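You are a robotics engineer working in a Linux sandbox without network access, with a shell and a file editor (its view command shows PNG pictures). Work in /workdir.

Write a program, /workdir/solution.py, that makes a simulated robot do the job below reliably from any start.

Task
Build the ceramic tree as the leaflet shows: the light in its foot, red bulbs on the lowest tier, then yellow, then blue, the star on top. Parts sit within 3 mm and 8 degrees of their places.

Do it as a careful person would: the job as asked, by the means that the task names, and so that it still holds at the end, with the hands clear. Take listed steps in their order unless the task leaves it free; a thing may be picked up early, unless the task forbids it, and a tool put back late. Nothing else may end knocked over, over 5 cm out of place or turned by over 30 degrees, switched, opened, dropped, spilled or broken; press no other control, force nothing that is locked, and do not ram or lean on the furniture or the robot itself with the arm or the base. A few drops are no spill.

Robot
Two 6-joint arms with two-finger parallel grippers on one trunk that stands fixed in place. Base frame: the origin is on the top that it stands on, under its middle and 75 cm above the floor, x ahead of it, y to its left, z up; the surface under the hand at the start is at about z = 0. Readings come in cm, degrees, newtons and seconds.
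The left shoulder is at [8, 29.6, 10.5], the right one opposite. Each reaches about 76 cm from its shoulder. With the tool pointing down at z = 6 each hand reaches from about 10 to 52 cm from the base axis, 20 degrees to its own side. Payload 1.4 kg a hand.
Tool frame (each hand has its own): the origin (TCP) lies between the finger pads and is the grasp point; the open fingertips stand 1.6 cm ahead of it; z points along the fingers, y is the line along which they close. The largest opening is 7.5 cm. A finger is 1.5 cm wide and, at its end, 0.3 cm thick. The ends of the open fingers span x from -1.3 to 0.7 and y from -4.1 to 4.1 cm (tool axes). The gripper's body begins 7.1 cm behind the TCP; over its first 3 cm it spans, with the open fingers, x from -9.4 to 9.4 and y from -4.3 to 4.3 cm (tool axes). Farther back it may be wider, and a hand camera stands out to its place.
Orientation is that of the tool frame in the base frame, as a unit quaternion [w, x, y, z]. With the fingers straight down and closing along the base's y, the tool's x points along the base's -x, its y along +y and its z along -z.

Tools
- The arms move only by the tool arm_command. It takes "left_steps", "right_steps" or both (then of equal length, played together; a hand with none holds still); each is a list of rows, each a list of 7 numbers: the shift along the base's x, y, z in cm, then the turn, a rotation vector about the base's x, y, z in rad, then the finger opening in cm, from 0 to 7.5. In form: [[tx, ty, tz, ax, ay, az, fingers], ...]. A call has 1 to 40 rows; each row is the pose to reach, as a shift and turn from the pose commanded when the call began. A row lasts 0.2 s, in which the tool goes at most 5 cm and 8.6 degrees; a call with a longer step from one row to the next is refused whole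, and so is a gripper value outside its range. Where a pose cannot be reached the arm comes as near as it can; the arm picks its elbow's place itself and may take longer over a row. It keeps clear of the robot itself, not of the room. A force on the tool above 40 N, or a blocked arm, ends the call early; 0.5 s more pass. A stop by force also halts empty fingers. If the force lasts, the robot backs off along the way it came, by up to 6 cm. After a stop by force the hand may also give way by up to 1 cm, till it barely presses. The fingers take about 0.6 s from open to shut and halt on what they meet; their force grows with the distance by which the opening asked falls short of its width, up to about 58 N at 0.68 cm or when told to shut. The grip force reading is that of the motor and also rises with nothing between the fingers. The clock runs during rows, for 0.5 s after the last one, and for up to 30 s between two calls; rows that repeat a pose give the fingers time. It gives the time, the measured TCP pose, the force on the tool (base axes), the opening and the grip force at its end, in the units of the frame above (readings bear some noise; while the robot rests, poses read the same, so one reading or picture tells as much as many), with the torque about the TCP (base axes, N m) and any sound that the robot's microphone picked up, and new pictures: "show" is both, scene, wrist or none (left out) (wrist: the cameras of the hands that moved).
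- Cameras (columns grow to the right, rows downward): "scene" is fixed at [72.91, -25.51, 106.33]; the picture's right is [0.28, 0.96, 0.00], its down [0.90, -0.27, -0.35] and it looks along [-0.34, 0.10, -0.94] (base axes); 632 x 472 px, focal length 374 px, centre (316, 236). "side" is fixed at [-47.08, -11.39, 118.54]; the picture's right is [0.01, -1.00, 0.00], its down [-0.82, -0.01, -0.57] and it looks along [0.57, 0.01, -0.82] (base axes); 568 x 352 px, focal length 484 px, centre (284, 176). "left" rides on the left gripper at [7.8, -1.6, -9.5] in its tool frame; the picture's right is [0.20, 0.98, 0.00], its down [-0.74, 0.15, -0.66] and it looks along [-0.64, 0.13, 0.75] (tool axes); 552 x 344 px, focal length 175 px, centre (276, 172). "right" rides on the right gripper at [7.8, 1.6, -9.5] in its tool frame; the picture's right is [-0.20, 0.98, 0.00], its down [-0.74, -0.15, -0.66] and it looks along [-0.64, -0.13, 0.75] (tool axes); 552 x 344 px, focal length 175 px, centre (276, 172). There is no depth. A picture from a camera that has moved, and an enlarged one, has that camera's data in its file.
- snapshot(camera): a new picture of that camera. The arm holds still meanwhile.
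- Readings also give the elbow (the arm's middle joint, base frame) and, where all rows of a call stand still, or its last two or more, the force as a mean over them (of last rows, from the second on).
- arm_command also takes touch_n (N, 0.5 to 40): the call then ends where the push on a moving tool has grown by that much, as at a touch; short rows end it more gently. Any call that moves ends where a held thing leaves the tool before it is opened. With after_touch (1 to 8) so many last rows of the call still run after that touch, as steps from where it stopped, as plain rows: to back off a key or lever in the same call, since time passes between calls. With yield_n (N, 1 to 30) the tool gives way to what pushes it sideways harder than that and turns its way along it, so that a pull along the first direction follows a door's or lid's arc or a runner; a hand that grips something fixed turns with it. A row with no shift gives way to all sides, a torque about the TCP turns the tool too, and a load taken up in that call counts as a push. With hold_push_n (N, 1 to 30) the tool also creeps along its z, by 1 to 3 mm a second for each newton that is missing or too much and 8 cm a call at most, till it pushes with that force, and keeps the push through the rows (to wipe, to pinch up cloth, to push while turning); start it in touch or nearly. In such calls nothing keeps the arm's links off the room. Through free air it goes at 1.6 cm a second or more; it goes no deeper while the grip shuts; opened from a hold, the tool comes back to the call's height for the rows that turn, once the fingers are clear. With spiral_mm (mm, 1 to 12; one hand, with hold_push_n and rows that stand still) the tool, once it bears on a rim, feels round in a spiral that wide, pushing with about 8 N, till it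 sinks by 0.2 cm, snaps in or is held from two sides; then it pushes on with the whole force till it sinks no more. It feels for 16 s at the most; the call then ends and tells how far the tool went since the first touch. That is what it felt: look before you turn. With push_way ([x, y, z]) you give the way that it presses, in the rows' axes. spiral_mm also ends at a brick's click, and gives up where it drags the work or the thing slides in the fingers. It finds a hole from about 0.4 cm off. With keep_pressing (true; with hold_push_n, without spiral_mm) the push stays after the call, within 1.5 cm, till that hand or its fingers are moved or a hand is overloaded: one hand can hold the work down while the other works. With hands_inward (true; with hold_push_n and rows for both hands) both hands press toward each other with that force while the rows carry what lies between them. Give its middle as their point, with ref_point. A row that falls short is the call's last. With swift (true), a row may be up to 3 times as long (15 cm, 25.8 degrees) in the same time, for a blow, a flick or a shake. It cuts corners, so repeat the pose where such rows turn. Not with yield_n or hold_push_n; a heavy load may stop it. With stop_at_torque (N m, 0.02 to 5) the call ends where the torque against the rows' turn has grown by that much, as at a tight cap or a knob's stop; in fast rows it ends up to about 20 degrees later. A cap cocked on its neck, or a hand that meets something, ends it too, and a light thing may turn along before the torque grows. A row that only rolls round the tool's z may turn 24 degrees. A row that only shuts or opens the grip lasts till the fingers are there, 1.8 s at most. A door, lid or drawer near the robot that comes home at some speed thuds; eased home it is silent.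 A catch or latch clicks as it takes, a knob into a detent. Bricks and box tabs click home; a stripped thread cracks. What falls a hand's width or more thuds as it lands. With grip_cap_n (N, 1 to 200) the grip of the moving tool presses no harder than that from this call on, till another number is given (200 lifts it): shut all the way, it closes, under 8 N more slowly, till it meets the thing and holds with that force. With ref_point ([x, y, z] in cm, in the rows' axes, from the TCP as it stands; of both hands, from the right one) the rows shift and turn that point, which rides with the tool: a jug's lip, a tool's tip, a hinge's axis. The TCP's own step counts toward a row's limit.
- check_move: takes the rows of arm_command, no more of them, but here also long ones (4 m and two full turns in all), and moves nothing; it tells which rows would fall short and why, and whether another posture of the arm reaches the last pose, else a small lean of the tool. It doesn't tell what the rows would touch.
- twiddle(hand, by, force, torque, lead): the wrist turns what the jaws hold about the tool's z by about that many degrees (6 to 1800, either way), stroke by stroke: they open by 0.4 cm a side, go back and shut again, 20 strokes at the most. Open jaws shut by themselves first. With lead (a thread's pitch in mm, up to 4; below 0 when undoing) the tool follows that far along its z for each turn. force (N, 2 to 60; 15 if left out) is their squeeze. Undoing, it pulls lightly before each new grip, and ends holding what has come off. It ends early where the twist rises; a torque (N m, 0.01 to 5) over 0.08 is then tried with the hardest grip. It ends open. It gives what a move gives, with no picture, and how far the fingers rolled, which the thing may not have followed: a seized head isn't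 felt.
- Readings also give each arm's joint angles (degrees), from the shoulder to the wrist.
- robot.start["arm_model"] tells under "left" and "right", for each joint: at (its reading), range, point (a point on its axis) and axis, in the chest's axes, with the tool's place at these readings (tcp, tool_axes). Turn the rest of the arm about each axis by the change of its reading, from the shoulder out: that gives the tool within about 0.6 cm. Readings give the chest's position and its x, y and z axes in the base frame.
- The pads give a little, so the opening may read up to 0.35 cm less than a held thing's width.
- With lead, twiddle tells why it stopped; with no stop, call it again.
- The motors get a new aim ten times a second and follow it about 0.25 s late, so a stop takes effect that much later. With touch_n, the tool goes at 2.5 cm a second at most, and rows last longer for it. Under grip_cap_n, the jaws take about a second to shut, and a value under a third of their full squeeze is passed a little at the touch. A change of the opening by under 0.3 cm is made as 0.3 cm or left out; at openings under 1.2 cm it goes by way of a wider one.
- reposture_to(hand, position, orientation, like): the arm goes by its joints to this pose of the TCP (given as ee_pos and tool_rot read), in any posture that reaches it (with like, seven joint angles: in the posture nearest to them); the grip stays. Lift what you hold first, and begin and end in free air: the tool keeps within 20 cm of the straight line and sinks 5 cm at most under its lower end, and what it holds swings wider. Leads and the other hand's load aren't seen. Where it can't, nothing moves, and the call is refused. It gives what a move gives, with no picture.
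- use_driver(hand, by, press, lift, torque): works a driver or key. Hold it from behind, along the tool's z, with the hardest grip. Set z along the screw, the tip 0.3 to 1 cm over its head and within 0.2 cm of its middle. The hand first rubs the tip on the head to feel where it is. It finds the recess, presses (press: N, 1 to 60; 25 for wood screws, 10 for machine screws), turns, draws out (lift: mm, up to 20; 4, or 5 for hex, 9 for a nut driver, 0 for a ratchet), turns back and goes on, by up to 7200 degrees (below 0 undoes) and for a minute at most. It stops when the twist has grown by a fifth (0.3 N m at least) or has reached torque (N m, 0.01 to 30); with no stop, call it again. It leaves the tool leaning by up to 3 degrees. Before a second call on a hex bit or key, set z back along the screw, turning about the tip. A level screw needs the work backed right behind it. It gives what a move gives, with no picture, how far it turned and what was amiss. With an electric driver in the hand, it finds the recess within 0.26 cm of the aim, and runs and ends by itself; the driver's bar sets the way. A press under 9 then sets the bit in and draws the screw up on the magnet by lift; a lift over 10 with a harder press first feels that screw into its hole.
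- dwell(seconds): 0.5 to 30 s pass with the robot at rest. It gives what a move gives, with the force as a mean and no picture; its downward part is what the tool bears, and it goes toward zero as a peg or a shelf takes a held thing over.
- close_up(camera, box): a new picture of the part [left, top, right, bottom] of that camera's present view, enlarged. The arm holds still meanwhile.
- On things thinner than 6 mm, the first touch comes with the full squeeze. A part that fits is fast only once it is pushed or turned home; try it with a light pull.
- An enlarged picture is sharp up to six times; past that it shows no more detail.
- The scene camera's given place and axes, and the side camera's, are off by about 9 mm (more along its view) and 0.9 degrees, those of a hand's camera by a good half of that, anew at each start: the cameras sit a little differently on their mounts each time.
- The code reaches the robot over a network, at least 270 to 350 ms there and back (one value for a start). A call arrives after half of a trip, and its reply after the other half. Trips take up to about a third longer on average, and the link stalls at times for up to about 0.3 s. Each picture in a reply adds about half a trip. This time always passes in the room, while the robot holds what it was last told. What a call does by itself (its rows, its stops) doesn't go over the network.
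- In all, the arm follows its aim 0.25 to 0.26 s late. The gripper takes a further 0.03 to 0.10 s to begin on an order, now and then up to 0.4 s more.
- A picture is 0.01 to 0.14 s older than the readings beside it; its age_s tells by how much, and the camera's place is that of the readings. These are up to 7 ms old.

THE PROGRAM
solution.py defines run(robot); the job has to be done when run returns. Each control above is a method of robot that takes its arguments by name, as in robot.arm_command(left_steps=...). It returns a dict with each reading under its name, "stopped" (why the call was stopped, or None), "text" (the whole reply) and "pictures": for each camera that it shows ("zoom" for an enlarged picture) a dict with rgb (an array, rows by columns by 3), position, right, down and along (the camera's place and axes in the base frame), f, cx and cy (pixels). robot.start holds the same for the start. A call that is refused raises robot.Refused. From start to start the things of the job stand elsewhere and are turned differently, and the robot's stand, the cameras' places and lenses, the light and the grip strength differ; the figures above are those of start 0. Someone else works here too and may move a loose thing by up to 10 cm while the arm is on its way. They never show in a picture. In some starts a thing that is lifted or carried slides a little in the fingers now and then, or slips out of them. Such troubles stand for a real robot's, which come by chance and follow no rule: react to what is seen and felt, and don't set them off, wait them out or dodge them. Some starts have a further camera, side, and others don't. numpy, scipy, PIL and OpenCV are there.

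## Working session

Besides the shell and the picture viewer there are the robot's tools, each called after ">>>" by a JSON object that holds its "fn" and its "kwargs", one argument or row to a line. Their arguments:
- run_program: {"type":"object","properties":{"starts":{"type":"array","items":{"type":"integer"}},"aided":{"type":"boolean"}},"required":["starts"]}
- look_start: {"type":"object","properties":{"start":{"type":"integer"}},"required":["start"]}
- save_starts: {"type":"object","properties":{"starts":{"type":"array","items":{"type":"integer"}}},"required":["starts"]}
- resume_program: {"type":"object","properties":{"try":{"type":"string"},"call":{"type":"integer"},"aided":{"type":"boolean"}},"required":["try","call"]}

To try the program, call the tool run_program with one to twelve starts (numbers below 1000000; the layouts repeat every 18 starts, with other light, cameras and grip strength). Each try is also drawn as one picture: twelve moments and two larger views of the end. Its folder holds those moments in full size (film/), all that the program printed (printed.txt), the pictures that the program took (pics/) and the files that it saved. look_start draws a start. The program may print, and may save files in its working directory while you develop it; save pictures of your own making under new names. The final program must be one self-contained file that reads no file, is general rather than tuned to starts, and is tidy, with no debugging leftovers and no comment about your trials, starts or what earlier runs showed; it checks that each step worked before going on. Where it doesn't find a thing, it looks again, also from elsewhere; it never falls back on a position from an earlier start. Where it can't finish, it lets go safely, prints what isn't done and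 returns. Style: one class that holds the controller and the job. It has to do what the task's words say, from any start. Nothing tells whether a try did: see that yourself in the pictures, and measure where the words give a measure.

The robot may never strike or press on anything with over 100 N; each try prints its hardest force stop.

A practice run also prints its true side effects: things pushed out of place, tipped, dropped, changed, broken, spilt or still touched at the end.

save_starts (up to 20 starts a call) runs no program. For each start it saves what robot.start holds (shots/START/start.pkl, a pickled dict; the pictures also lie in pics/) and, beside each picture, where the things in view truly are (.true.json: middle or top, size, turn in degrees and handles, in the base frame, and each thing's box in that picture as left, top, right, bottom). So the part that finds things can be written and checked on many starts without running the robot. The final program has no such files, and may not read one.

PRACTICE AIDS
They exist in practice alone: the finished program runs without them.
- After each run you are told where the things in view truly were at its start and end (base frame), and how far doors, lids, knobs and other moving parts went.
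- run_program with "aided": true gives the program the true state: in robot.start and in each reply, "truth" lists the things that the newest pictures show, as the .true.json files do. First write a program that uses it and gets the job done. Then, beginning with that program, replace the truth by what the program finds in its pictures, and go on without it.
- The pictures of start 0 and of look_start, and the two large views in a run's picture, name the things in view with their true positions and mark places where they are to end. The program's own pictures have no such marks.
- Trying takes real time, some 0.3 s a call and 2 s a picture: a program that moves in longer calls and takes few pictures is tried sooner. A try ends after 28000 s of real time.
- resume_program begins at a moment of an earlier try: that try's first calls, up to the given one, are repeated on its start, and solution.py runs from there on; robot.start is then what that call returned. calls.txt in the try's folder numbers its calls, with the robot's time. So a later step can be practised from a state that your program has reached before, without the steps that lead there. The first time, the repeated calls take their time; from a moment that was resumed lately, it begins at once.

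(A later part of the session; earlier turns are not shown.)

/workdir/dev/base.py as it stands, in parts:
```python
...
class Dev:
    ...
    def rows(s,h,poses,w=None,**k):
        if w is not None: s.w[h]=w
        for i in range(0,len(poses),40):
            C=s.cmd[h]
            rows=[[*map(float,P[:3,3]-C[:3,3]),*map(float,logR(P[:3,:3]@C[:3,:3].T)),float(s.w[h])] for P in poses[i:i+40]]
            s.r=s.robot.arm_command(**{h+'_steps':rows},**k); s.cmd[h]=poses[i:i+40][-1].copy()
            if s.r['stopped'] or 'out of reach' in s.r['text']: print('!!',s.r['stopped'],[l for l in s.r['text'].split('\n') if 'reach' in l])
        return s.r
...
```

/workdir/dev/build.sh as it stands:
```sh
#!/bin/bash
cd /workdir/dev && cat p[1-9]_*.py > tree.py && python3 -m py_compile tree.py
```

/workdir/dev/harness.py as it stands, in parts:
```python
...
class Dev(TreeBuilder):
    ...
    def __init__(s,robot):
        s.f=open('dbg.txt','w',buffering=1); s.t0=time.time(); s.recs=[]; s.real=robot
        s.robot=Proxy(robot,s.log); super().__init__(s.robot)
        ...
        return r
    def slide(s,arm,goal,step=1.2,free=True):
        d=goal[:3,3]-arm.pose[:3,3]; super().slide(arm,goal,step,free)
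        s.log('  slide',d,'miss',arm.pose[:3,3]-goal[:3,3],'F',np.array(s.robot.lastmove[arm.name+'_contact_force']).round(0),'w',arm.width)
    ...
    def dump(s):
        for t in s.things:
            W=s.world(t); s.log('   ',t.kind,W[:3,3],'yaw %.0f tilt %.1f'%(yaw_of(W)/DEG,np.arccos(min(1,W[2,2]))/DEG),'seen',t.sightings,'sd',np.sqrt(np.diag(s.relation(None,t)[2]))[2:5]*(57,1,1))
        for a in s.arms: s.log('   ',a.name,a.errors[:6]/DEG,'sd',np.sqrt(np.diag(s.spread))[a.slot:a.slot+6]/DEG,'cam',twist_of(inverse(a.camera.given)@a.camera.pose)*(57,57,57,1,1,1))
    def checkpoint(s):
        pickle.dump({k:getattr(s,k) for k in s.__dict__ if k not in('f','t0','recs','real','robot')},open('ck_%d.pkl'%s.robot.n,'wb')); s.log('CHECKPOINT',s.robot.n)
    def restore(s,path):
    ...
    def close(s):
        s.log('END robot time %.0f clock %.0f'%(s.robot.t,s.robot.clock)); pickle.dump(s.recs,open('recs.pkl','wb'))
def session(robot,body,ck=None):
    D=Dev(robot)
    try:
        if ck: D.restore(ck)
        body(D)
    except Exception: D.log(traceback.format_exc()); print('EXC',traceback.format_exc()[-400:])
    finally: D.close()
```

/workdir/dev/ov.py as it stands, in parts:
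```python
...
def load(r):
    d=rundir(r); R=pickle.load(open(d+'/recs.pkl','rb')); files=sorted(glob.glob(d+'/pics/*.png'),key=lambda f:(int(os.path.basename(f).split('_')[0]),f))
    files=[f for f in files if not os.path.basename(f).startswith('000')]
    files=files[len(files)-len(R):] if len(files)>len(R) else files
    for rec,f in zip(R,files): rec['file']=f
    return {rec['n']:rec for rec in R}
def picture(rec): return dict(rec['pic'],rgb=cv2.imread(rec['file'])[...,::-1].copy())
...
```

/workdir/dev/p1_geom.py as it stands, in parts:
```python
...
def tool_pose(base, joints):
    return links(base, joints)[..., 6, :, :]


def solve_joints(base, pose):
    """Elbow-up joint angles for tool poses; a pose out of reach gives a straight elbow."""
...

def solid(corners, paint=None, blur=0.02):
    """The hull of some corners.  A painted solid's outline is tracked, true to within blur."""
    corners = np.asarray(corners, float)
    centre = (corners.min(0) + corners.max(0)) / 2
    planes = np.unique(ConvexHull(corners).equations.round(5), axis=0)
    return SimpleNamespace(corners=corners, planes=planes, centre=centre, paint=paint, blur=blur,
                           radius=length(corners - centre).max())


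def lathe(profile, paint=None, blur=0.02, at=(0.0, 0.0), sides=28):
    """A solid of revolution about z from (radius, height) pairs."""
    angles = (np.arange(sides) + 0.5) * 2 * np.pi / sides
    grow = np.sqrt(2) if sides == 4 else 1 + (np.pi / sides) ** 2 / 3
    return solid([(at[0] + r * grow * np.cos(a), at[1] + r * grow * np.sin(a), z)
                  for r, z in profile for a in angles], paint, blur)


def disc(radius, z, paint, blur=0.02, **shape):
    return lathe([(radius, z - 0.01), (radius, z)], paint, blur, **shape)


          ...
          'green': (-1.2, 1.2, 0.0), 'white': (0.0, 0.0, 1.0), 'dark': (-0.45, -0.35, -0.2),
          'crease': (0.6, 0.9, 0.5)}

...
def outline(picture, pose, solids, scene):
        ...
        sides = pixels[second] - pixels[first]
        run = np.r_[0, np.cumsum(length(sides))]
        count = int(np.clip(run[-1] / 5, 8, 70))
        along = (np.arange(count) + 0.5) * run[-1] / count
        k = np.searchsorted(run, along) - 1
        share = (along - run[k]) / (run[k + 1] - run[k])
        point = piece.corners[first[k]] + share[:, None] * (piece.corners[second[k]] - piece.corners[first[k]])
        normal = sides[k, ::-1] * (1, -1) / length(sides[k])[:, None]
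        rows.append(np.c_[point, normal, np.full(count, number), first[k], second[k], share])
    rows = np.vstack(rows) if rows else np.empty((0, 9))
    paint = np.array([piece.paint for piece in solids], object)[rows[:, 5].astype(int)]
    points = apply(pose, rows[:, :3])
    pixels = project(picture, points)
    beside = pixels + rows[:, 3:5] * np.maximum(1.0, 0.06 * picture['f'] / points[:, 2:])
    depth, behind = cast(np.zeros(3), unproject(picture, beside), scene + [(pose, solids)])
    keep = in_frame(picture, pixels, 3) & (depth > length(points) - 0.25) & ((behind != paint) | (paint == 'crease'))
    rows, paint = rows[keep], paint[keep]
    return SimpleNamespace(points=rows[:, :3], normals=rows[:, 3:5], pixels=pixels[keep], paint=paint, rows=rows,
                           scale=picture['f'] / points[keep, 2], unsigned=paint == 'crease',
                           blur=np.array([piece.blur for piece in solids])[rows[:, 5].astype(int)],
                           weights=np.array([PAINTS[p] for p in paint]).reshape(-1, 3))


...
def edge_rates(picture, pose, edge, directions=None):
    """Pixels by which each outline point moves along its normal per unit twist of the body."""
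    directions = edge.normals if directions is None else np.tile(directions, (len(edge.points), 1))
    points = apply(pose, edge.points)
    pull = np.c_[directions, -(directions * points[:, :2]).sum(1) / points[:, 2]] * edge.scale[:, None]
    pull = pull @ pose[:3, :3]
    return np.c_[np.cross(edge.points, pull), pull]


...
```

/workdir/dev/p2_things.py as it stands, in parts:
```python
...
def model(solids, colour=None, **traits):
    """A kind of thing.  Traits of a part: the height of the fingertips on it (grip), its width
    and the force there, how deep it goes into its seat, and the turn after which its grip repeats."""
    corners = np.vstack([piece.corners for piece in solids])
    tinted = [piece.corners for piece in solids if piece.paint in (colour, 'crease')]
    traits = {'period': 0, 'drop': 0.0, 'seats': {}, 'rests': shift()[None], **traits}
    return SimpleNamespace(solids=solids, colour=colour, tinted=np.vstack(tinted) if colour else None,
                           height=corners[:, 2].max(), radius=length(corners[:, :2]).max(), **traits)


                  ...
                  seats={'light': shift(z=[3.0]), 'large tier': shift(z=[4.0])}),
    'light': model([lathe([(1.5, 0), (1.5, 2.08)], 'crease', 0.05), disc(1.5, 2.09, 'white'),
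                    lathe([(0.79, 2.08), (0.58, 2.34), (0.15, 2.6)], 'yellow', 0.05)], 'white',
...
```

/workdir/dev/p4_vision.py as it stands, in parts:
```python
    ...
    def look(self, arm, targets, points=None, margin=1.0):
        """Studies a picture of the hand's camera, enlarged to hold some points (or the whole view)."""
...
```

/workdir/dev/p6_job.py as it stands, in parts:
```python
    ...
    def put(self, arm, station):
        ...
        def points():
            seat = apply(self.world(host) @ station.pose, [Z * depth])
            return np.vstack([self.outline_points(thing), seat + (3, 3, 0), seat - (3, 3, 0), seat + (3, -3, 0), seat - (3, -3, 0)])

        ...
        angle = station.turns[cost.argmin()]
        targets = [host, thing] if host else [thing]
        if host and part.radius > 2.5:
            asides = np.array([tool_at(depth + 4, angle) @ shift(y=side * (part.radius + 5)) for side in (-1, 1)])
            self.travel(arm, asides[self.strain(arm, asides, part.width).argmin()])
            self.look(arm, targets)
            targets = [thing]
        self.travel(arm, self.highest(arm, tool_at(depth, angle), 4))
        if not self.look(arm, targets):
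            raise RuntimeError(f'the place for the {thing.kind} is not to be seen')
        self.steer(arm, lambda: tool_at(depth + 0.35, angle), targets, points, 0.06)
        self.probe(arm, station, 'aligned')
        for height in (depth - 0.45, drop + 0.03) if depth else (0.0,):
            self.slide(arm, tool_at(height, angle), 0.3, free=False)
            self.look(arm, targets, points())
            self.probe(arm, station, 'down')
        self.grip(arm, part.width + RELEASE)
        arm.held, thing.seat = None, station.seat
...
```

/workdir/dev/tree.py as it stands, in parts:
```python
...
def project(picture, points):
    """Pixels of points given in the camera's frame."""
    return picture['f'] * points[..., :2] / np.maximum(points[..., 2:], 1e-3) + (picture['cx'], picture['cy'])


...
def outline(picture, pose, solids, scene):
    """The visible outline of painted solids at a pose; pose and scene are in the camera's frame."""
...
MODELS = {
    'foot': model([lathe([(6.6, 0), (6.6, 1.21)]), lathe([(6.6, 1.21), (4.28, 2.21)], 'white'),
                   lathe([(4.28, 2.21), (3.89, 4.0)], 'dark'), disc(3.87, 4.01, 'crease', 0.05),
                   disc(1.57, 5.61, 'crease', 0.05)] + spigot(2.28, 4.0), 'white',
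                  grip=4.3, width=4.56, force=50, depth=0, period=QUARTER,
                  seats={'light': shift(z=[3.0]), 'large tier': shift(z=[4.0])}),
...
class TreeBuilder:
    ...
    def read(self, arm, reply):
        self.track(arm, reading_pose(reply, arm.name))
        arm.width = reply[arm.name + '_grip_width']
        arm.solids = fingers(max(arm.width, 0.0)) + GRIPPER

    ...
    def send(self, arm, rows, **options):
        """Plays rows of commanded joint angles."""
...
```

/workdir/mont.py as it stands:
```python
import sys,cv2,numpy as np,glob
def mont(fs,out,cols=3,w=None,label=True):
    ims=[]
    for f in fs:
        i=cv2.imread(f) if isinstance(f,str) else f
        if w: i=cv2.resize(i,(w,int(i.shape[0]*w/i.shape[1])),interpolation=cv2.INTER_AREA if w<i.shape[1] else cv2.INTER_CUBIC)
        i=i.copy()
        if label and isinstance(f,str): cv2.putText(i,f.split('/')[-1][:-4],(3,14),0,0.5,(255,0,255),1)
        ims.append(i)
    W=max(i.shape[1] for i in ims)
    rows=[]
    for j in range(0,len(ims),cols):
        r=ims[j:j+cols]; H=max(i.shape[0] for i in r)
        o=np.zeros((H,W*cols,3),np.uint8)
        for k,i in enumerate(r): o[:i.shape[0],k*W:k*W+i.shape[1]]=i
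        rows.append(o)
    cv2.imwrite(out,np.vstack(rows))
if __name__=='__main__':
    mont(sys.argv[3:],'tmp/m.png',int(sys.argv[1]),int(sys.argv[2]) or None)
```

View /workdir/tmp/m.png

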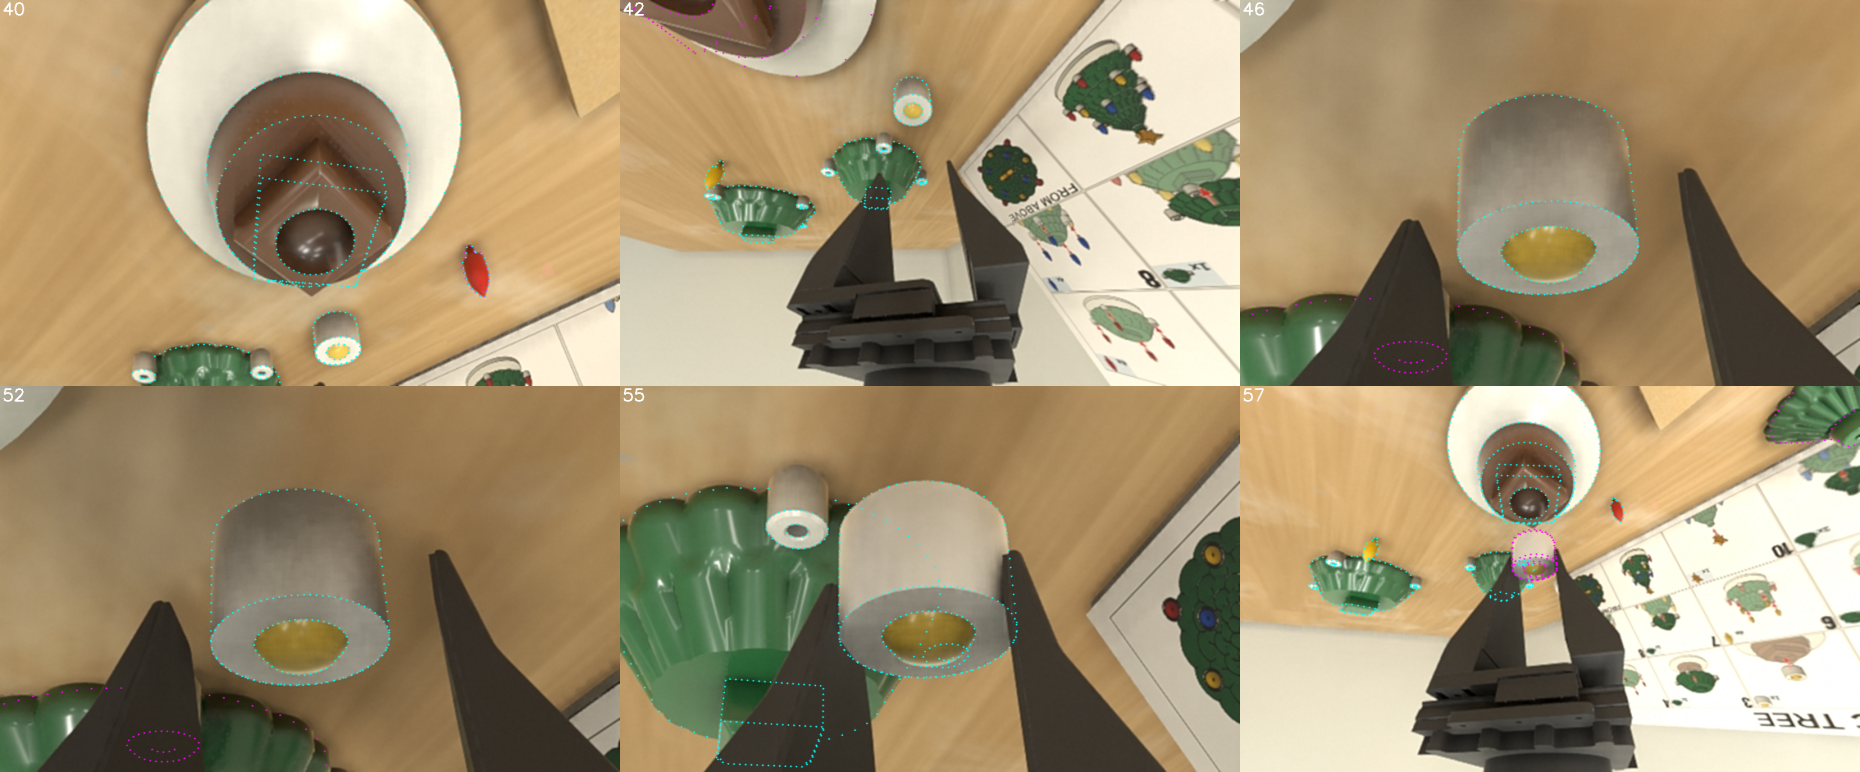

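```bash
cd /workdir && wc -l dev/p?_*.py && python3 - <<'E'
s=open('dev/p1_geom.py').read()
s=s.replace('''def solid(corners, paint=None, blur=0.02):
    """The hull of some corners.  A painted solid's outline is tracked, true to within blur."""''','''def solid(corners, paint=None, blur=0.02, axis=None):
    """The hull of some corners.  A painted solid's outline is tracked, true to within blur.

    axis is the (x, y) of the upright line about which a round solid looks the same when turned.
    """''')
s=s.replace("paint=paint, blur=blur,\n                           radius","paint=paint, blur=blur, axis=axis,\n                           radius")
s=s.replace("for r, z in profile for a in angles], paint, blur)","for r, z in profile for a in angles], paint, blur, None if sides == 4 else at)")
s=s.replace("        rows.append(np.c_[point, normal, np.full(count, number), first[k], second[k], share])\n    rows = np.vstack(rows) if rows else np.empty((0, 9))",
"        lever = point[:, :2] if piece.axis is None else np.tile(piece.axis, (count, 1))\n        rows.append(np.c_[point, normal, np.full(count, number), lever])\n    rows = np.vstack(rows) if rows else np.empty((0, 8))")
s=s.replace("pixels=pixels[keep], paint=paint, rows=rows,","levers=rows[:, 6:], pixels=pixels[keep],")
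s=s.replace("scale=picture['f'] / points[keep, 2], unsigned","paint=paint, scale=picture['f'] / points[keep, 2], unsigned")
s=s.replace("    return np.c_[np.cross(edge.points, pull), pull]","    spin = edge.levers[:, 0] * pull[:, 1] - edge.levers[:, 1] * pull[:, 0]\n    return np.c_[np.cross(edge.points, pull)[:, :2], spin, pull]")
s=s.replace("          'crease': (0.6, 0.9, 0.5)}","          'grey': (-1.2, 0.0, 1.6), 'crease': (0.6, 0.9, 0.5)}")
open('dev/p1_geom.py','w').write(s)
s=open('dev/p2_things.py').read()
s=s.replace("lathe([(1.5, 0), (1.5, 2.08)], 'crease', 0.05), disc(1.5, 2.09, 'white'),","lathe([(1.5, 0), (1.5, 2.08)], 'grey'), disc(1.5, 2.09, 'crease'),")
s=s.replace("piece.paint in (colour, 'crease')","piece.paint in (colour, 'grey', 'crease')")
open('dev/p2_things.py','w').write(s)
s=open('dev/p6_job.py').read()
s=s.replace("""        if not self.look(arm, targets):
            raise RuntimeError(f'the place""","""        if not self.look(arm, targets, points() if host else None, 3):
            raise RuntimeError(f'the place""")
open('dev/p6_job.py','w').write(s)
s=open('dev/harness.py').read()
s=s.replace("    def slide(s,arm",'''    def send(s,arm,rows,**k):
        if not hasattr(s,'pure'): s.pure={a.name:tool_pose(a.base,a.command) for a in s.arms}
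        P=s.pure[arm.name]; C=tool_pose(arm.base,arm.command); G=tool_pose(arm.base,rows); T=G.copy(); T[:,:3,3]=P[:3,3]+G[:,:3,3]-C[:3,3]; T[:,:3,:3]=G[:,:3,:3]@C[:3,:3].T@P[:3,:3]
        m=dict(n=s.robot.n+1,arm=arm.name,c0=solve_joints(arm.base,P),rows=solve_joints(arm.base,T),q0=arm.reading.copy(),held=getattr(arm.held,'kind',None),belief=rows[-1].copy()); s.moves.append(m); s.pure[arm.name]=T[-1]
        try: super().send(arm,rows,**k)
        finally: m['q1']=arm.reading.copy(); m['stopped']=s.robot.last.get('stopped')
    def slide(s,arm''')
s=s.replace("s.recs=[]; s.real","s.recs=[]; s.moves=[]; s.real").replace("'recs','real'","'recs','moves','real'").replace("open('recs.pkl','wb'))","open('recs.pkl','wb')); pickle.dump(s.moves,open('moves.pkl','wb'))")
s=s.replace("print('EXC',traceback.format_exc()[-400:])","print('EXC',traceback.format_exc().split('\\n')[-2])")
open('dev/harness.py','w').write(s)
E
dev/build.sh
```

```text
  354 dev/p1_geom.py
  211 dev/p2_things.py
  167 dev/p3_filter.py
  267 dev/p4_vision.py
  121 dev/p5_motion.py
  252 dev/p6_job.py
 1372 total
```

>>> {"fn": "run_program", "kwargs": {
  "starts": [11]
}}

```text
start 11: the program ran to its end; ended at 289 s after 213 calls; force stops 0; side effects: tree red is still touched; picture: runs/011_start11/film.png
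truly, at the start (base frame, cm): tree foot middle [39.4, -21.0, 2.8], turned -44.0 degrees; battery light middle [50.9, -18.3, 1.3], turned 126.0 degrees; large tree tier middle [57.3, -49.7, 3.0], turned -55.0 degrees; red peg bulb middle [22.3, -20.3, 1.9], turned -162.0 degrees; red peg bulb middle [44.3, -11.3, 1.9], turned 123.0 degrees; red peg bulb middle [30.6, -27.5, 1.9], turned 172.0 degrees; medium tree tier middle [58.0, -27.4, 2.8], turned -44.0 degrees; yellow peg bulb middle [32.0, 7.7, 1.9], turned 66.0 degrees; yellow peg bulb middle [23.6, 15.8, 1.9], turned -140.0 degrees; yellow peg bulb middle [26.4, 1.8, 1.9], turned 21.0 degrees; small tree tier middle [12.9, 6.8, 2.6], turned -70.0 degrees; blue peg bulb middle [1.5, -8.4, 1.9], turned -85.0 degrees; blue peg bulb middle [28.2, 18.4, 1.9], turned -45.0 degrees; blue peg bulb middle [21.9, -29.1, 1.9], turned 56.0 degrees; blue peg bulb middle [32.7, 13.3, 1.9], turned 0.0 degrees; tree tip middle [35.8, 2.9, 2.6], turned 43.0 degrees
truly, at the end (base frame, cm): tree foot middle [39.4, -21.0, 2.8], turned -44.0 degrees; battery light middle [39.4, -21.0, 5.7], turned 156.0 degrees; large tree tier middle [39.4, -21.0, 7.0], turned 46.0 degrees; red peg bulb middle [45.0, -9.5, 0.6], turned 150.0 degrees; red peg bulb middle [43.0, -30.6, 0.6], turned 143.0 degrees; red peg bulb middle [39.5, -28.2, 8.3], turned 143.0 degrees; red peg bulb middle [32.3, -21.1, 6.6], turned 93.0 degrees; medium tree tier middle [58.0, -27.4, 2.8], turned -44.0 degrees; yellow peg bulb middle [32.0, 7.7, 1.9], turned 66.0 degrees; yellow peg bulb middle [23.6, 15.8, 1.9], turned -140.0 degrees; yellow peg bulb middle [47.8, -41.6, 1.9], turned 105.0 degrees; yellow peg bulb middle [26.4, 1.8, 1.9], turned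 21.0 degrees; small tree tier middle [12.9, 6.8, 2.6], turned -70.0 degrees; blue peg bulb middle [1.5, -8.4, 1.9], turned -85.0 degrees; blue peg bulb middle [28.2, 18.4, 1.9], turned -45.0 degrees; blue peg bulb middle [21.9, -29.1, 1.9], turned 56.0 degrees
EXC RuntimeError: the right arm does not come to its aim
```

```bash
cd /workdir && awk '$1>=56 && $1<=135' runs/011_start11/dbg.txt | grep -v "seen" | cut -c6- | sed 's/  */ /g' | cut -c1-150
```

```text
 101 slide [ 0.2 -0.15 -3.94] miss [ 0.01 -0.03 0.08] F [-1. -1. 1.] w 2.86
 102 pic right f620 foot:0.88/1 light:0.88/0 medium:0.98/1 red:1.00/1 0.1s
 102 REL aligned [0.01 0.02 3.01] tilt [-0.12 -0.1 ] yaw -30.1 sd [0.04 0.02 0.04] host [ 39.8 -21.25 0.01] ht 0.1
 104 slide [-0.01 -0. -0.86] miss [0.02 0.05 0.19] F [-0. -0. 1.] w 2.86
 105 pic right f699 foot:0.87/1 light:0.93/0 medium:0.98/0 0.1s
 105 REL down [-0.01 0.02 2.36] tilt [-0.05 -0.08] yaw -30.1 sd [0.04 0.02 0.04] host [ 39.8 -21.25 0.01] ht 0.1
 108 slide [ 0. -0.02 -0.63] miss [ 0.06 -0.04 0.08] F [-1. 0. 1.] w 2.86
 109 pic right f699 foot:0.86/1 light:0.92/0 medium:1.00/0 0.1s
 109 REL down [-0. 0.01 1.85] tilt [-0.01 0.01] yaw -30.2 sd [0.04 0.02 0.03] host [ 39.8 -21.25 0.01] ht 0.1
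 110 grip 3.6 -> 3.58 0.0
 112 slide [0. 0. 5.2] miss [ 0.17 -0.01 -0.11] F [-0. -0. -1.] w 3.58
 113 pic right f699 foot:0.81/0 0.1s
 113 REL released [ 0. -0. -0.] tilt [-0. -0.] yaw -30.0 sd [0.15 0.15 0.3 ] host [ 39.79 -21.25 0.01] ht 0.1
 113 CHECKPOINT 64
 113 CHECKPOINT 64
 113 PLAN large tier [ 57.2 -50.3 -0. ] right tilt 38 cost 3.9 -> foot 0 [ 39.8 -21.3 4. ] 0.0s
 116 route right [ 56.9 -50.1 12.6] [-17. 46. 44. 59. 23. 33.] miss [-0.09 -0.17 0.49]
 117 pic right f174 large:0.97/2 0.0s
 118 slide [ 0.04 0.14 -4.85] miss [ 0.06 0.09 -0.53] F [ 3. -0. 1.] w 5.18
 120 pic right f286 large:0.96/5 0.0s
 121 slide [0.08 0.21 0.46] miss [-0.08 -0.04 -0.38] F [-1. -0. -1.] w 5.18
 122 pic right f282 large:0.96/1 0.0s
 123 slide [0.08 0.17 0.32] miss [ 0.37 -0.08 0.91] F [ 3. -1. 1.] w 5.18
 124 pic right f266 large:0.94/0 0.0s
 125 slide [-0.37 0.22 -0.93] miss [-0.13 0.07 -0.35] F [ 2. -1. 2.] w 5.18
 126 pic right f287 large:0.97/1 0.0s
 128 slide [0.15 0.1 0.33] miss [0.02 0.04 0.23] F [-1. 0. -1.] w 5.18
 129 pic right f281 large:0.96/0 0.0s
 130 slide [-0.05 0.05 -0.32] miss [ 0.06 -0.06 0.38] F [ 2. -1. -1.] w 5.18
 131 pic right f276 large:0.96/1 0.0s
 132 slide [-0.1 0.13 -0.41] miss [0.07 0. 0.14] F [-1. 1. -0.] w 5.18
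 133 pic right f278 large:0.98/1 0.0s
 134 slide [-0.07 0.17 -1.9 ] miss [0.13 0.05 0.29] F [ 3. -1. 1.] w 5.18
 135 pic right f287 large:0.88/1 0.0s
 137 grip 0.0 -> 3.56 33.2
 140 slide [0. 0. 6.] miss [-0.66 0.33 -1.05] F [-3. 0. -3.] w 3.56
 141 pic right f306 large:0.95/2 0.0s
 147 route right [ 30.1 -13.3 15.9] [ 30. -17. 115. 47. -11. -10.] miss [-0.18 -0.88 -0.03]
 148 pic right f174 large:0.91/0 foot:0.84/2 board:1.00/2 medium:0.78/0 small:0.96/0 star:0.76/0 yellow:1.00/0 blue:0.85/0 blue:0.85/0 yellow:1.00/0 0
 151 route right [ 39.5 -21.6 16. ] [ 7. -3. 104. 49. -22. -31.] miss [0.08 0.07 0.18]
 153 pic right f227 large:0.88/0 board:1.00/1 !foot:0.00/0 medium:0.90/9 tip:0.67/0 blue:0.73/0 yellow:0.73/0 0.1s
 155 slide [-0.07 -0.27 -3.87] miss [-0.21 0.09 -0.31] F [ 1. -0. -2.] w 3.56
 156 pic right f291 large:0.87/0 board:1.00/7 medium:0.85/2 tip:0.74/0 0.1s
 158 slide [ 0.21 -0.08 0.24] miss [ 0.08 -0.02 0.06] F [-2. -0. -4.] w 3.56
 159 pic right f291 large:0.85/0 board:1.00/2 !foot:0.55/2 medium:0.82/3 tip:0.73/0 0.1s
 159 REL aligned [-0.02 0.03 2.02] tilt [-0.09 -0. ] yaw 0.0 sd [0.04 0.04 0.04] host [ 39.7 -21.4 0.02] ht 0.1
 161 slide [ 0.01 -0.04 -0.87] miss [ 0.05 -0.11 0.07] F [ 0. -0. -2.] w 3.56
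 163 pic right f300 large:0.85/0 board:1.00/2 medium:0.83/2 tip:0.76/0 0.1s
 163 REL down [0.01 0.03 1.32] tilt [-0.25 -0.25] yaw 0.0 sd [0.04 0.04 0.04] host [ 39.71 -21.4 0.02] ht 0.1
 165 slide [ 0.01 -0.01 -1.29] miss [ 0.12 -0.09 0.22] F [-0. -0. -3.] w 3.56
 166 pic right f300 large:0.84/0 board:1.00/1 medium:0.84/3 tip:0.79/0 0.1s
 166 REL down [0.09 0.08 0.36] tilt [-0.63 -0.56] yaw 0.2 sd [0.04 0.04 0.04] host [ 39.71 -21.4 0.02] ht 0.1
 168 grip 4.18 -> 4.17 0.2
 169 slide [0. 0. 3.3] miss [0.69 0.26 1.02] F [-0. -0. -1.] w 4.17
 170 pic right f202 large:1.00/0 board:1.00/2 medium:0.87/1 tip:0.82/0 blue:0.73/0 yellow:0.94/0 0.1s
 170 REL released [ 0.09 -0.05 0.04] tilt [-0.35 0.39] yaw -0.2 sd [0.08 0.06 0.08] host [ 39.71 -21.4 0.01] ht 0.1
 170 CHECKPOINT 100
 170 CHECKPOINT 100
 171 PLAN red bulb [ 26.7 -39. 0. ] right tilt 7 cost 3.4 -> large tier 1 [ 32.6 -21.4 4.9] 0.2s
 173 route right [ 26.5 -38.5 8.9] [-19. -9. 120. 64. -6. -49.] miss [-0.22 0.41 0.23]
 174 pic right f174 red:0.67/0 board:1.00/3 large:0.83/1 foot:0.82/2 tip:0.64/0 !red:0.53/0 blue:1.00/0 blue:0.71/0 yellow:0.86/0 red:0.92/0 !blue:0.0
 175 slide [ 0.33 -0.37 -3.53] miss [ 0.05 -0.01 0.2 ] F [-0. -1. 0.] w 2.86
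 176 pic right f699 red:1.00/3 0.0s
 177 slide [-0.02 -0.12 -0.24] miss [ 0.05 -0.03 0.08] F [-0. 1. 0.] w 2.86
 178 pic right f699 red:1.00/1 0.0s
 179 slide [ 0.02 -0.01 -2.88] miss [ 0.09 0.05 -0.08] F [ 0. -1. 1.] w 2.86
 180 pic right f699 red:0.96/1 0.0s
 182 grip 0.0 -> 1.09 21.9
 184 slide [0. 0. 6.] miss [ 0.05 -0.02 -0.07] F [ 0. 0. -0.] w 1.09
 185 pic right f699 red:1.00/1 foot:0.95/1 0.0s
 188 route right [ 32.6 -21.5 12.3] [ 17. 3. 101. 68. 3. 17.] miss [ 0.04 0.04 -0.05]
 190 pic right f337 large:0.97/4 red:1.00/0 board:1.00/1 foot:0.97/2 yellow:1.00/0 red:0.65/1 red:0.64/0 0.1s
 192 slide [-0.02 0.18 -3.63] miss [ 0.06 -0.02 -0.04] F [-0. -1. 1.] w 1.09
 193 pic right f536 large:0.93/1 red:1.00/0 foot:1.00/1 red:1.00/2 0.1s
 195 slide [-0.06 0.07 0.06] miss [ 0.02 -0.02 0.1 ] F [-0. -1. -1.] w 1.09
 196 pic right f536 large:0.92/0 red:1.00/0 foot:1.00/1 red:0.95/1 0.1s
 196 REL aligned [ 0. -0.05 1.54] tilt [0.07 0.04] yaw -45.0 sd [0.05 0.03 0.07] host [ 39.77 -21.52 3.96] ht 0.2
 198 slide [-0.04 0.03 -0.92] miss [0.07 0.02 0.01] F [-0. 0. 0.] w 1.09
 200 pic right f588 large:0.83/1 red:1.00/0 foot:1.00/0 red:1.00/1 0.1s
 200 REL down [ 0.06 -0.05 0.62] tilt [-0.07 0.1 ] yaw -44.9 sd [0.05 0.03 0.07] host [ 39.76 -21.52 3.96] ht 0.2
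 202 slide [-0.08 -0. -0.59] miss [ 0.1 -0.03 0.03] F [ 1. -0. 0.] w 1.09
 203 pic right f611 large:0.72/0 red:1.00/0 foot:1.00/1 red:1.00/0 0.1s
 203 REL down [ 0.07 -0.08 0.03] tilt [ 0.04 -0.03] yaw -44.9 sd [0.05 0.03 0.07] host [ 39.76 -21.51 3.96] ht 0.2
 204 grip 1.7999999999999998 -> 1.79 0.1
 207 slide [0. 0. 4.38] miss [-0.05 0.09 -0.12] F [ 0. -0. -0.] w 1.79
 208 pic right f699 red:1.00/1 large:0.95/0 foot:1.00/0 red:1.00/1 0.1s
 208 REL released [ 0.04 -0.04 -0.17] tilt [-0.18 0.13] yaw -45.0 sd [0.08 0.04 0.16] host [ 39.75 -21.51 3.96] ht 0.2
 208 CHECKPOINT 124
 208 PLAN red bulb [ 44.8 -11.8 -0. ] right tilt 15 cost 3.4 -> large tier 3 [ 46.9 -21.5 4.8] 0.2s
 210 route right [ 44.7 -12. 8.6] [25. 30. 74. 60. -1. -5.] miss [-0.01 -0.1 -0.08]
 211 pic right f174 red:0.83/0 large:1.00/2 medium:0.90/0 tip:0.81/1 yellow:1.00/1 0.1s
 213 slide [ 0.03 0.11 -3.23] miss [0.05 0.04 0.31] F [1. 0. 1.] w 2.77
 214 pic right f699 red:1.00/1 large:0.99/0 0.1s
 215 slide [-0. -0.06 -0.34] miss [ 0.1 -0.1 0.13] F [-0. -1. 1.] w 2.77
 216 pic right f699 red:1.00/7 large:0.99/0 0.1s
 217 slide [ 0.02 -0.03 -0.18] miss [-0. -0.02 -0.17] F [-2. -1. 1.] w 2.77
 218 pic right f699 red:1.00/1 large:0.99/0 0.1s
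 220 slide [ 0.09 0.02 -2.68] miss [ 0.02 -0.08 -0.01] F [0. 0. 1.] w 2.77
 221 pic right f699 red:1.00/1 large:0.99/0 0.1s
 223 grip 0.0 -> 1.09 23.0
```

```bash
cd /workdir && awk '$1>=135' runs/011_start11/dbg.txt | grep -E "REL|PLAN|grip|TEXT" | sed 's/  */ /g' | cut -c1-130; python3 dev/ov.py 11 3 620 -115 -117 -119 -143 -145 -147
```

```text
 135 223 grip 0.0 -> 1.09 23.0
 153 255 REL aligned [-0.05 0.02 1.47] tilt [ 0.14 -0.2 ] yaw -44.9 sd [0.06 0.03 0.06] host [ 39.72 -21.51 4. ] ht 0.0
 155 258 REL down [ 0.28 -0.17 0.97] tilt [-0.47 0.21] yaw 45.0 sd [0.06 0.03 0.06] host [ 39.72 -21.51 4. ] ht 0.0
 157 263 REL down [ 0.44 -0.27 0.86] tilt [-1.78 1.05] yaw 45.0 sd [0.06 0.03 0.06] host [ 39.72 -21.51 4. ] ht 0.0
 158 265 grip 1.7999999999999998 -> 1.79 0.0
 160 268 REL released [-0. 0. 0.] tilt [0. 0.] yaw 45.0 sd [0.15 0.15 0.3 ] host [ 39.72 -21.51 4. ] ht 0.0
 160 268 PLAN red bulb [ 22.6 -20.3 -0. ] right tilt 15 cost 3.7 -> large tier 0 [ 39.7 -14.4 4.8] 0.1s
 167 279 grip 0.0 -> 1.06 23.7
 177 298 REL aligned [0.04 0.02 1.3 ] tilt [ 0.06 -0.15] yaw -0.1 sd [0.05 0.03 0.06] host [ 39.73 -21.49 4. ] ht 0.0
 179 302 REL down [-0.07 -0. 0.85] tilt [0.02 0.07] yaw -0.1 sd [0.05 0.03 0.06] host [ 39.73 -21.48 4. ] ht 0.0
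 181 307 REL down [0.09 0.02 0.66] tilt [-0.49 -0.15] yaw -0.1 sd [0.06 0.03 0.06] host [ 39.72 -21.49 4. ] ht 0.0
 182 309 TEXT heard: thud
 182 309 grip 1.7999999999999998 -> 1.76 0.1
 184 311 REL released [-0. -0. 0.] tilt [0. 0.] yaw 0.0 sd [0.15 0.15 0.3 ] host [ 39.73 -21.48 4. ] ht 0.0
 184 311 PLAN red bulb [ 30.8 -27.9 -0. ] right tilt 7 cost 3.9 -> large tier 2 [ 39.7 -28.6 4.8] 0.1s
 195 327 grip 0.0 -> 1.06 22.9
```

```bash
cd /workdir && python3 dev/ov.py 11 3 620 115 -117 -119 153 -155 -157 177 -179 -181
```

```text
(no output)
```

View /workdir/tmp/m.png

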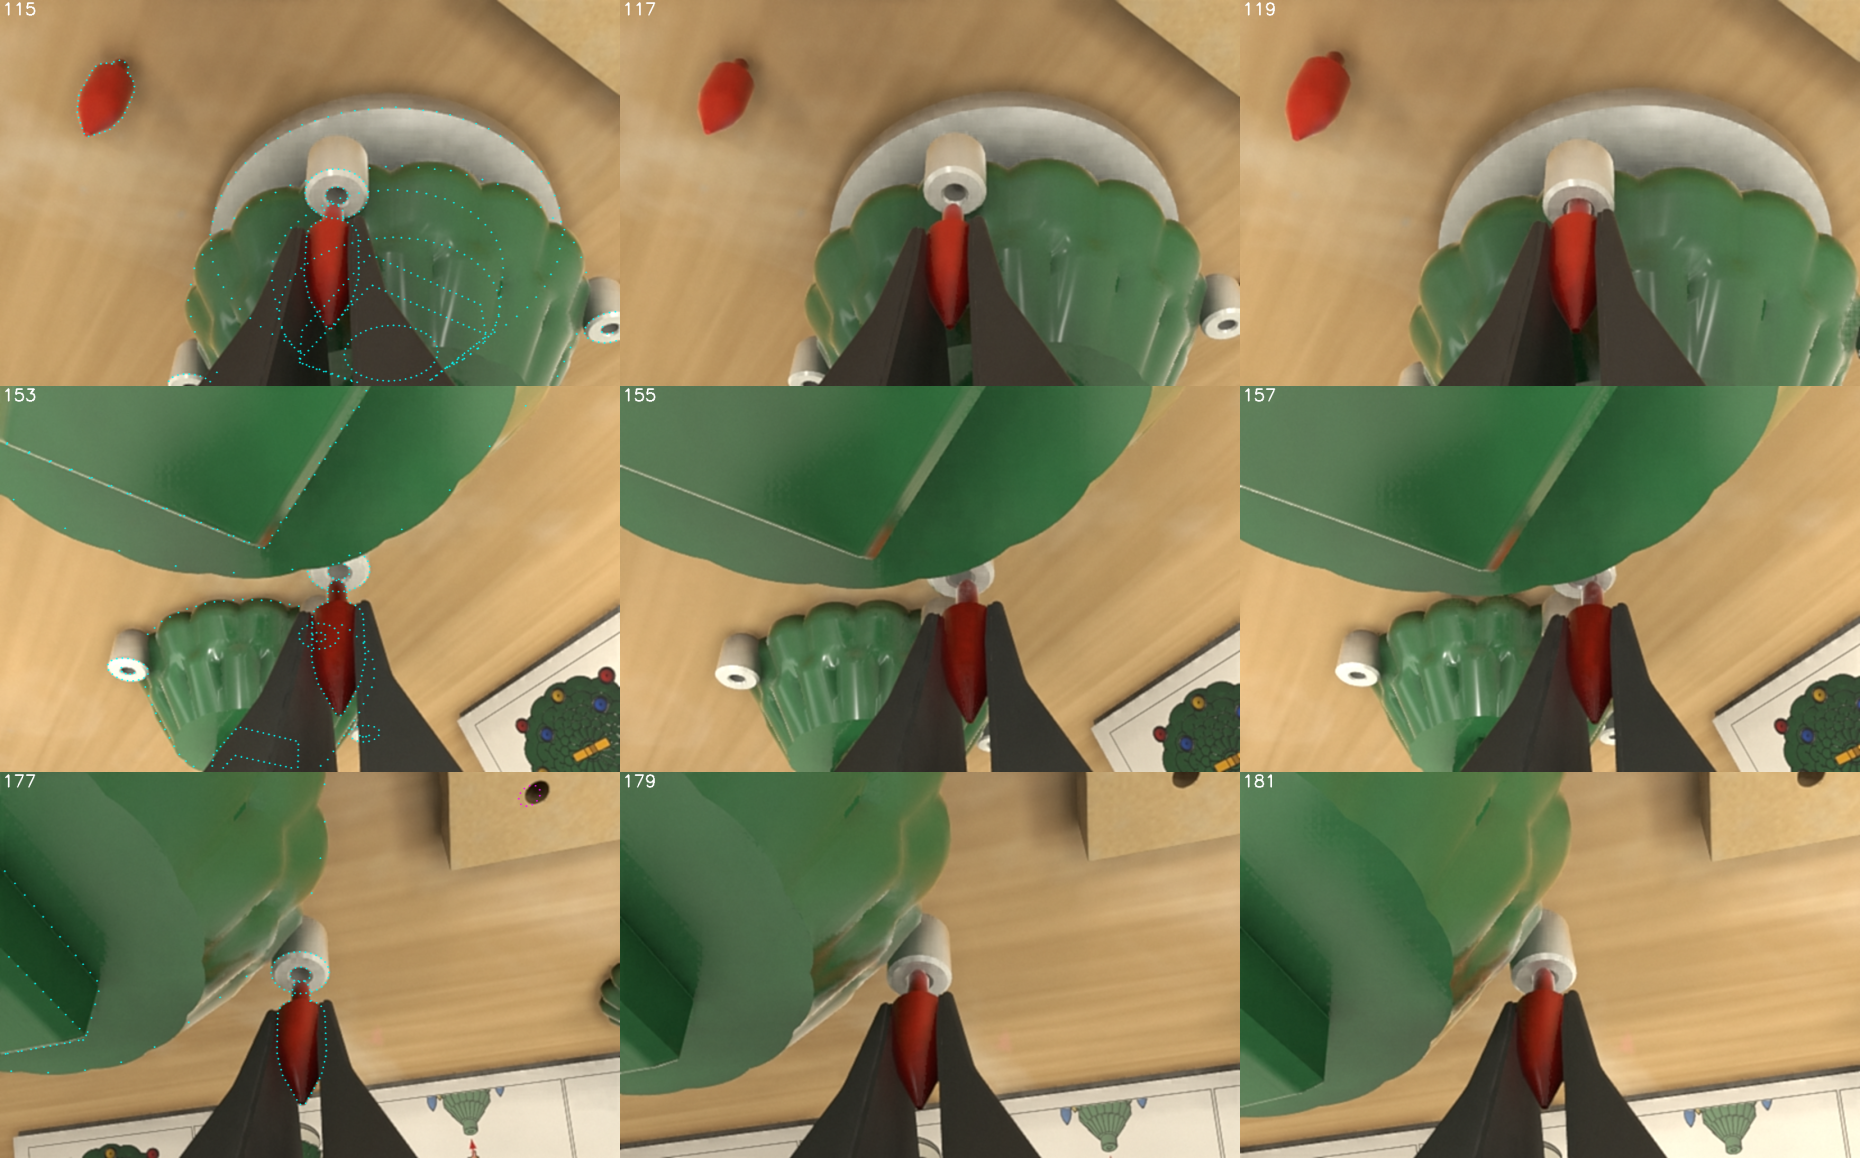

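```bash
cd /workdir && cat > dev/crop.py <<'E'
"""crop.py run kind half n... : enlarged crops about the held thing's origin"""
from ov import *
R=load(sys.argv[1]); ims=[]
for n in sys.argv[4:]:
    rec=R[abs(int(n))]; p=picture(rec); f=[f for f in rec['fits'] if f[0].startswith(sys.argv[2])][0]
    u=project(p,f[2][:3,3]); h=float(sys.argv[3])*p['f']/f[2][2,3]; S=230/h
    im=cv2.warpAffine(p['rgb'][...,::-1],np.float32([[S,0,230-S*(u[0]-.5)],[0,S,230-S*(u[1]-.5)]]),(460,460),flags=cv2.INTER_CUBIC)
    for kind,slot,pose,ok,*_ in rec['fits'] if int(n)>0 else []:
        for v in outline(p,pose,MODELS[kind].solids,[]).pixels: cv2.circle(im,tuple(int(a) for a in ((v-u)*S+230)*16),24,(255,255,0),-1,cv2.LINE_AA,4)
    cv2.putText(im,n,(4,26),0,1,(255,255,255),2); ims.append(im)
mont(ims,'/workdir/tmp/m.png',4,460)
E
cd dev && python3 crop.py 11 red 1.2 -117 117 -119 -121 -177 177 -179 -181
```

```text
(no output)
```

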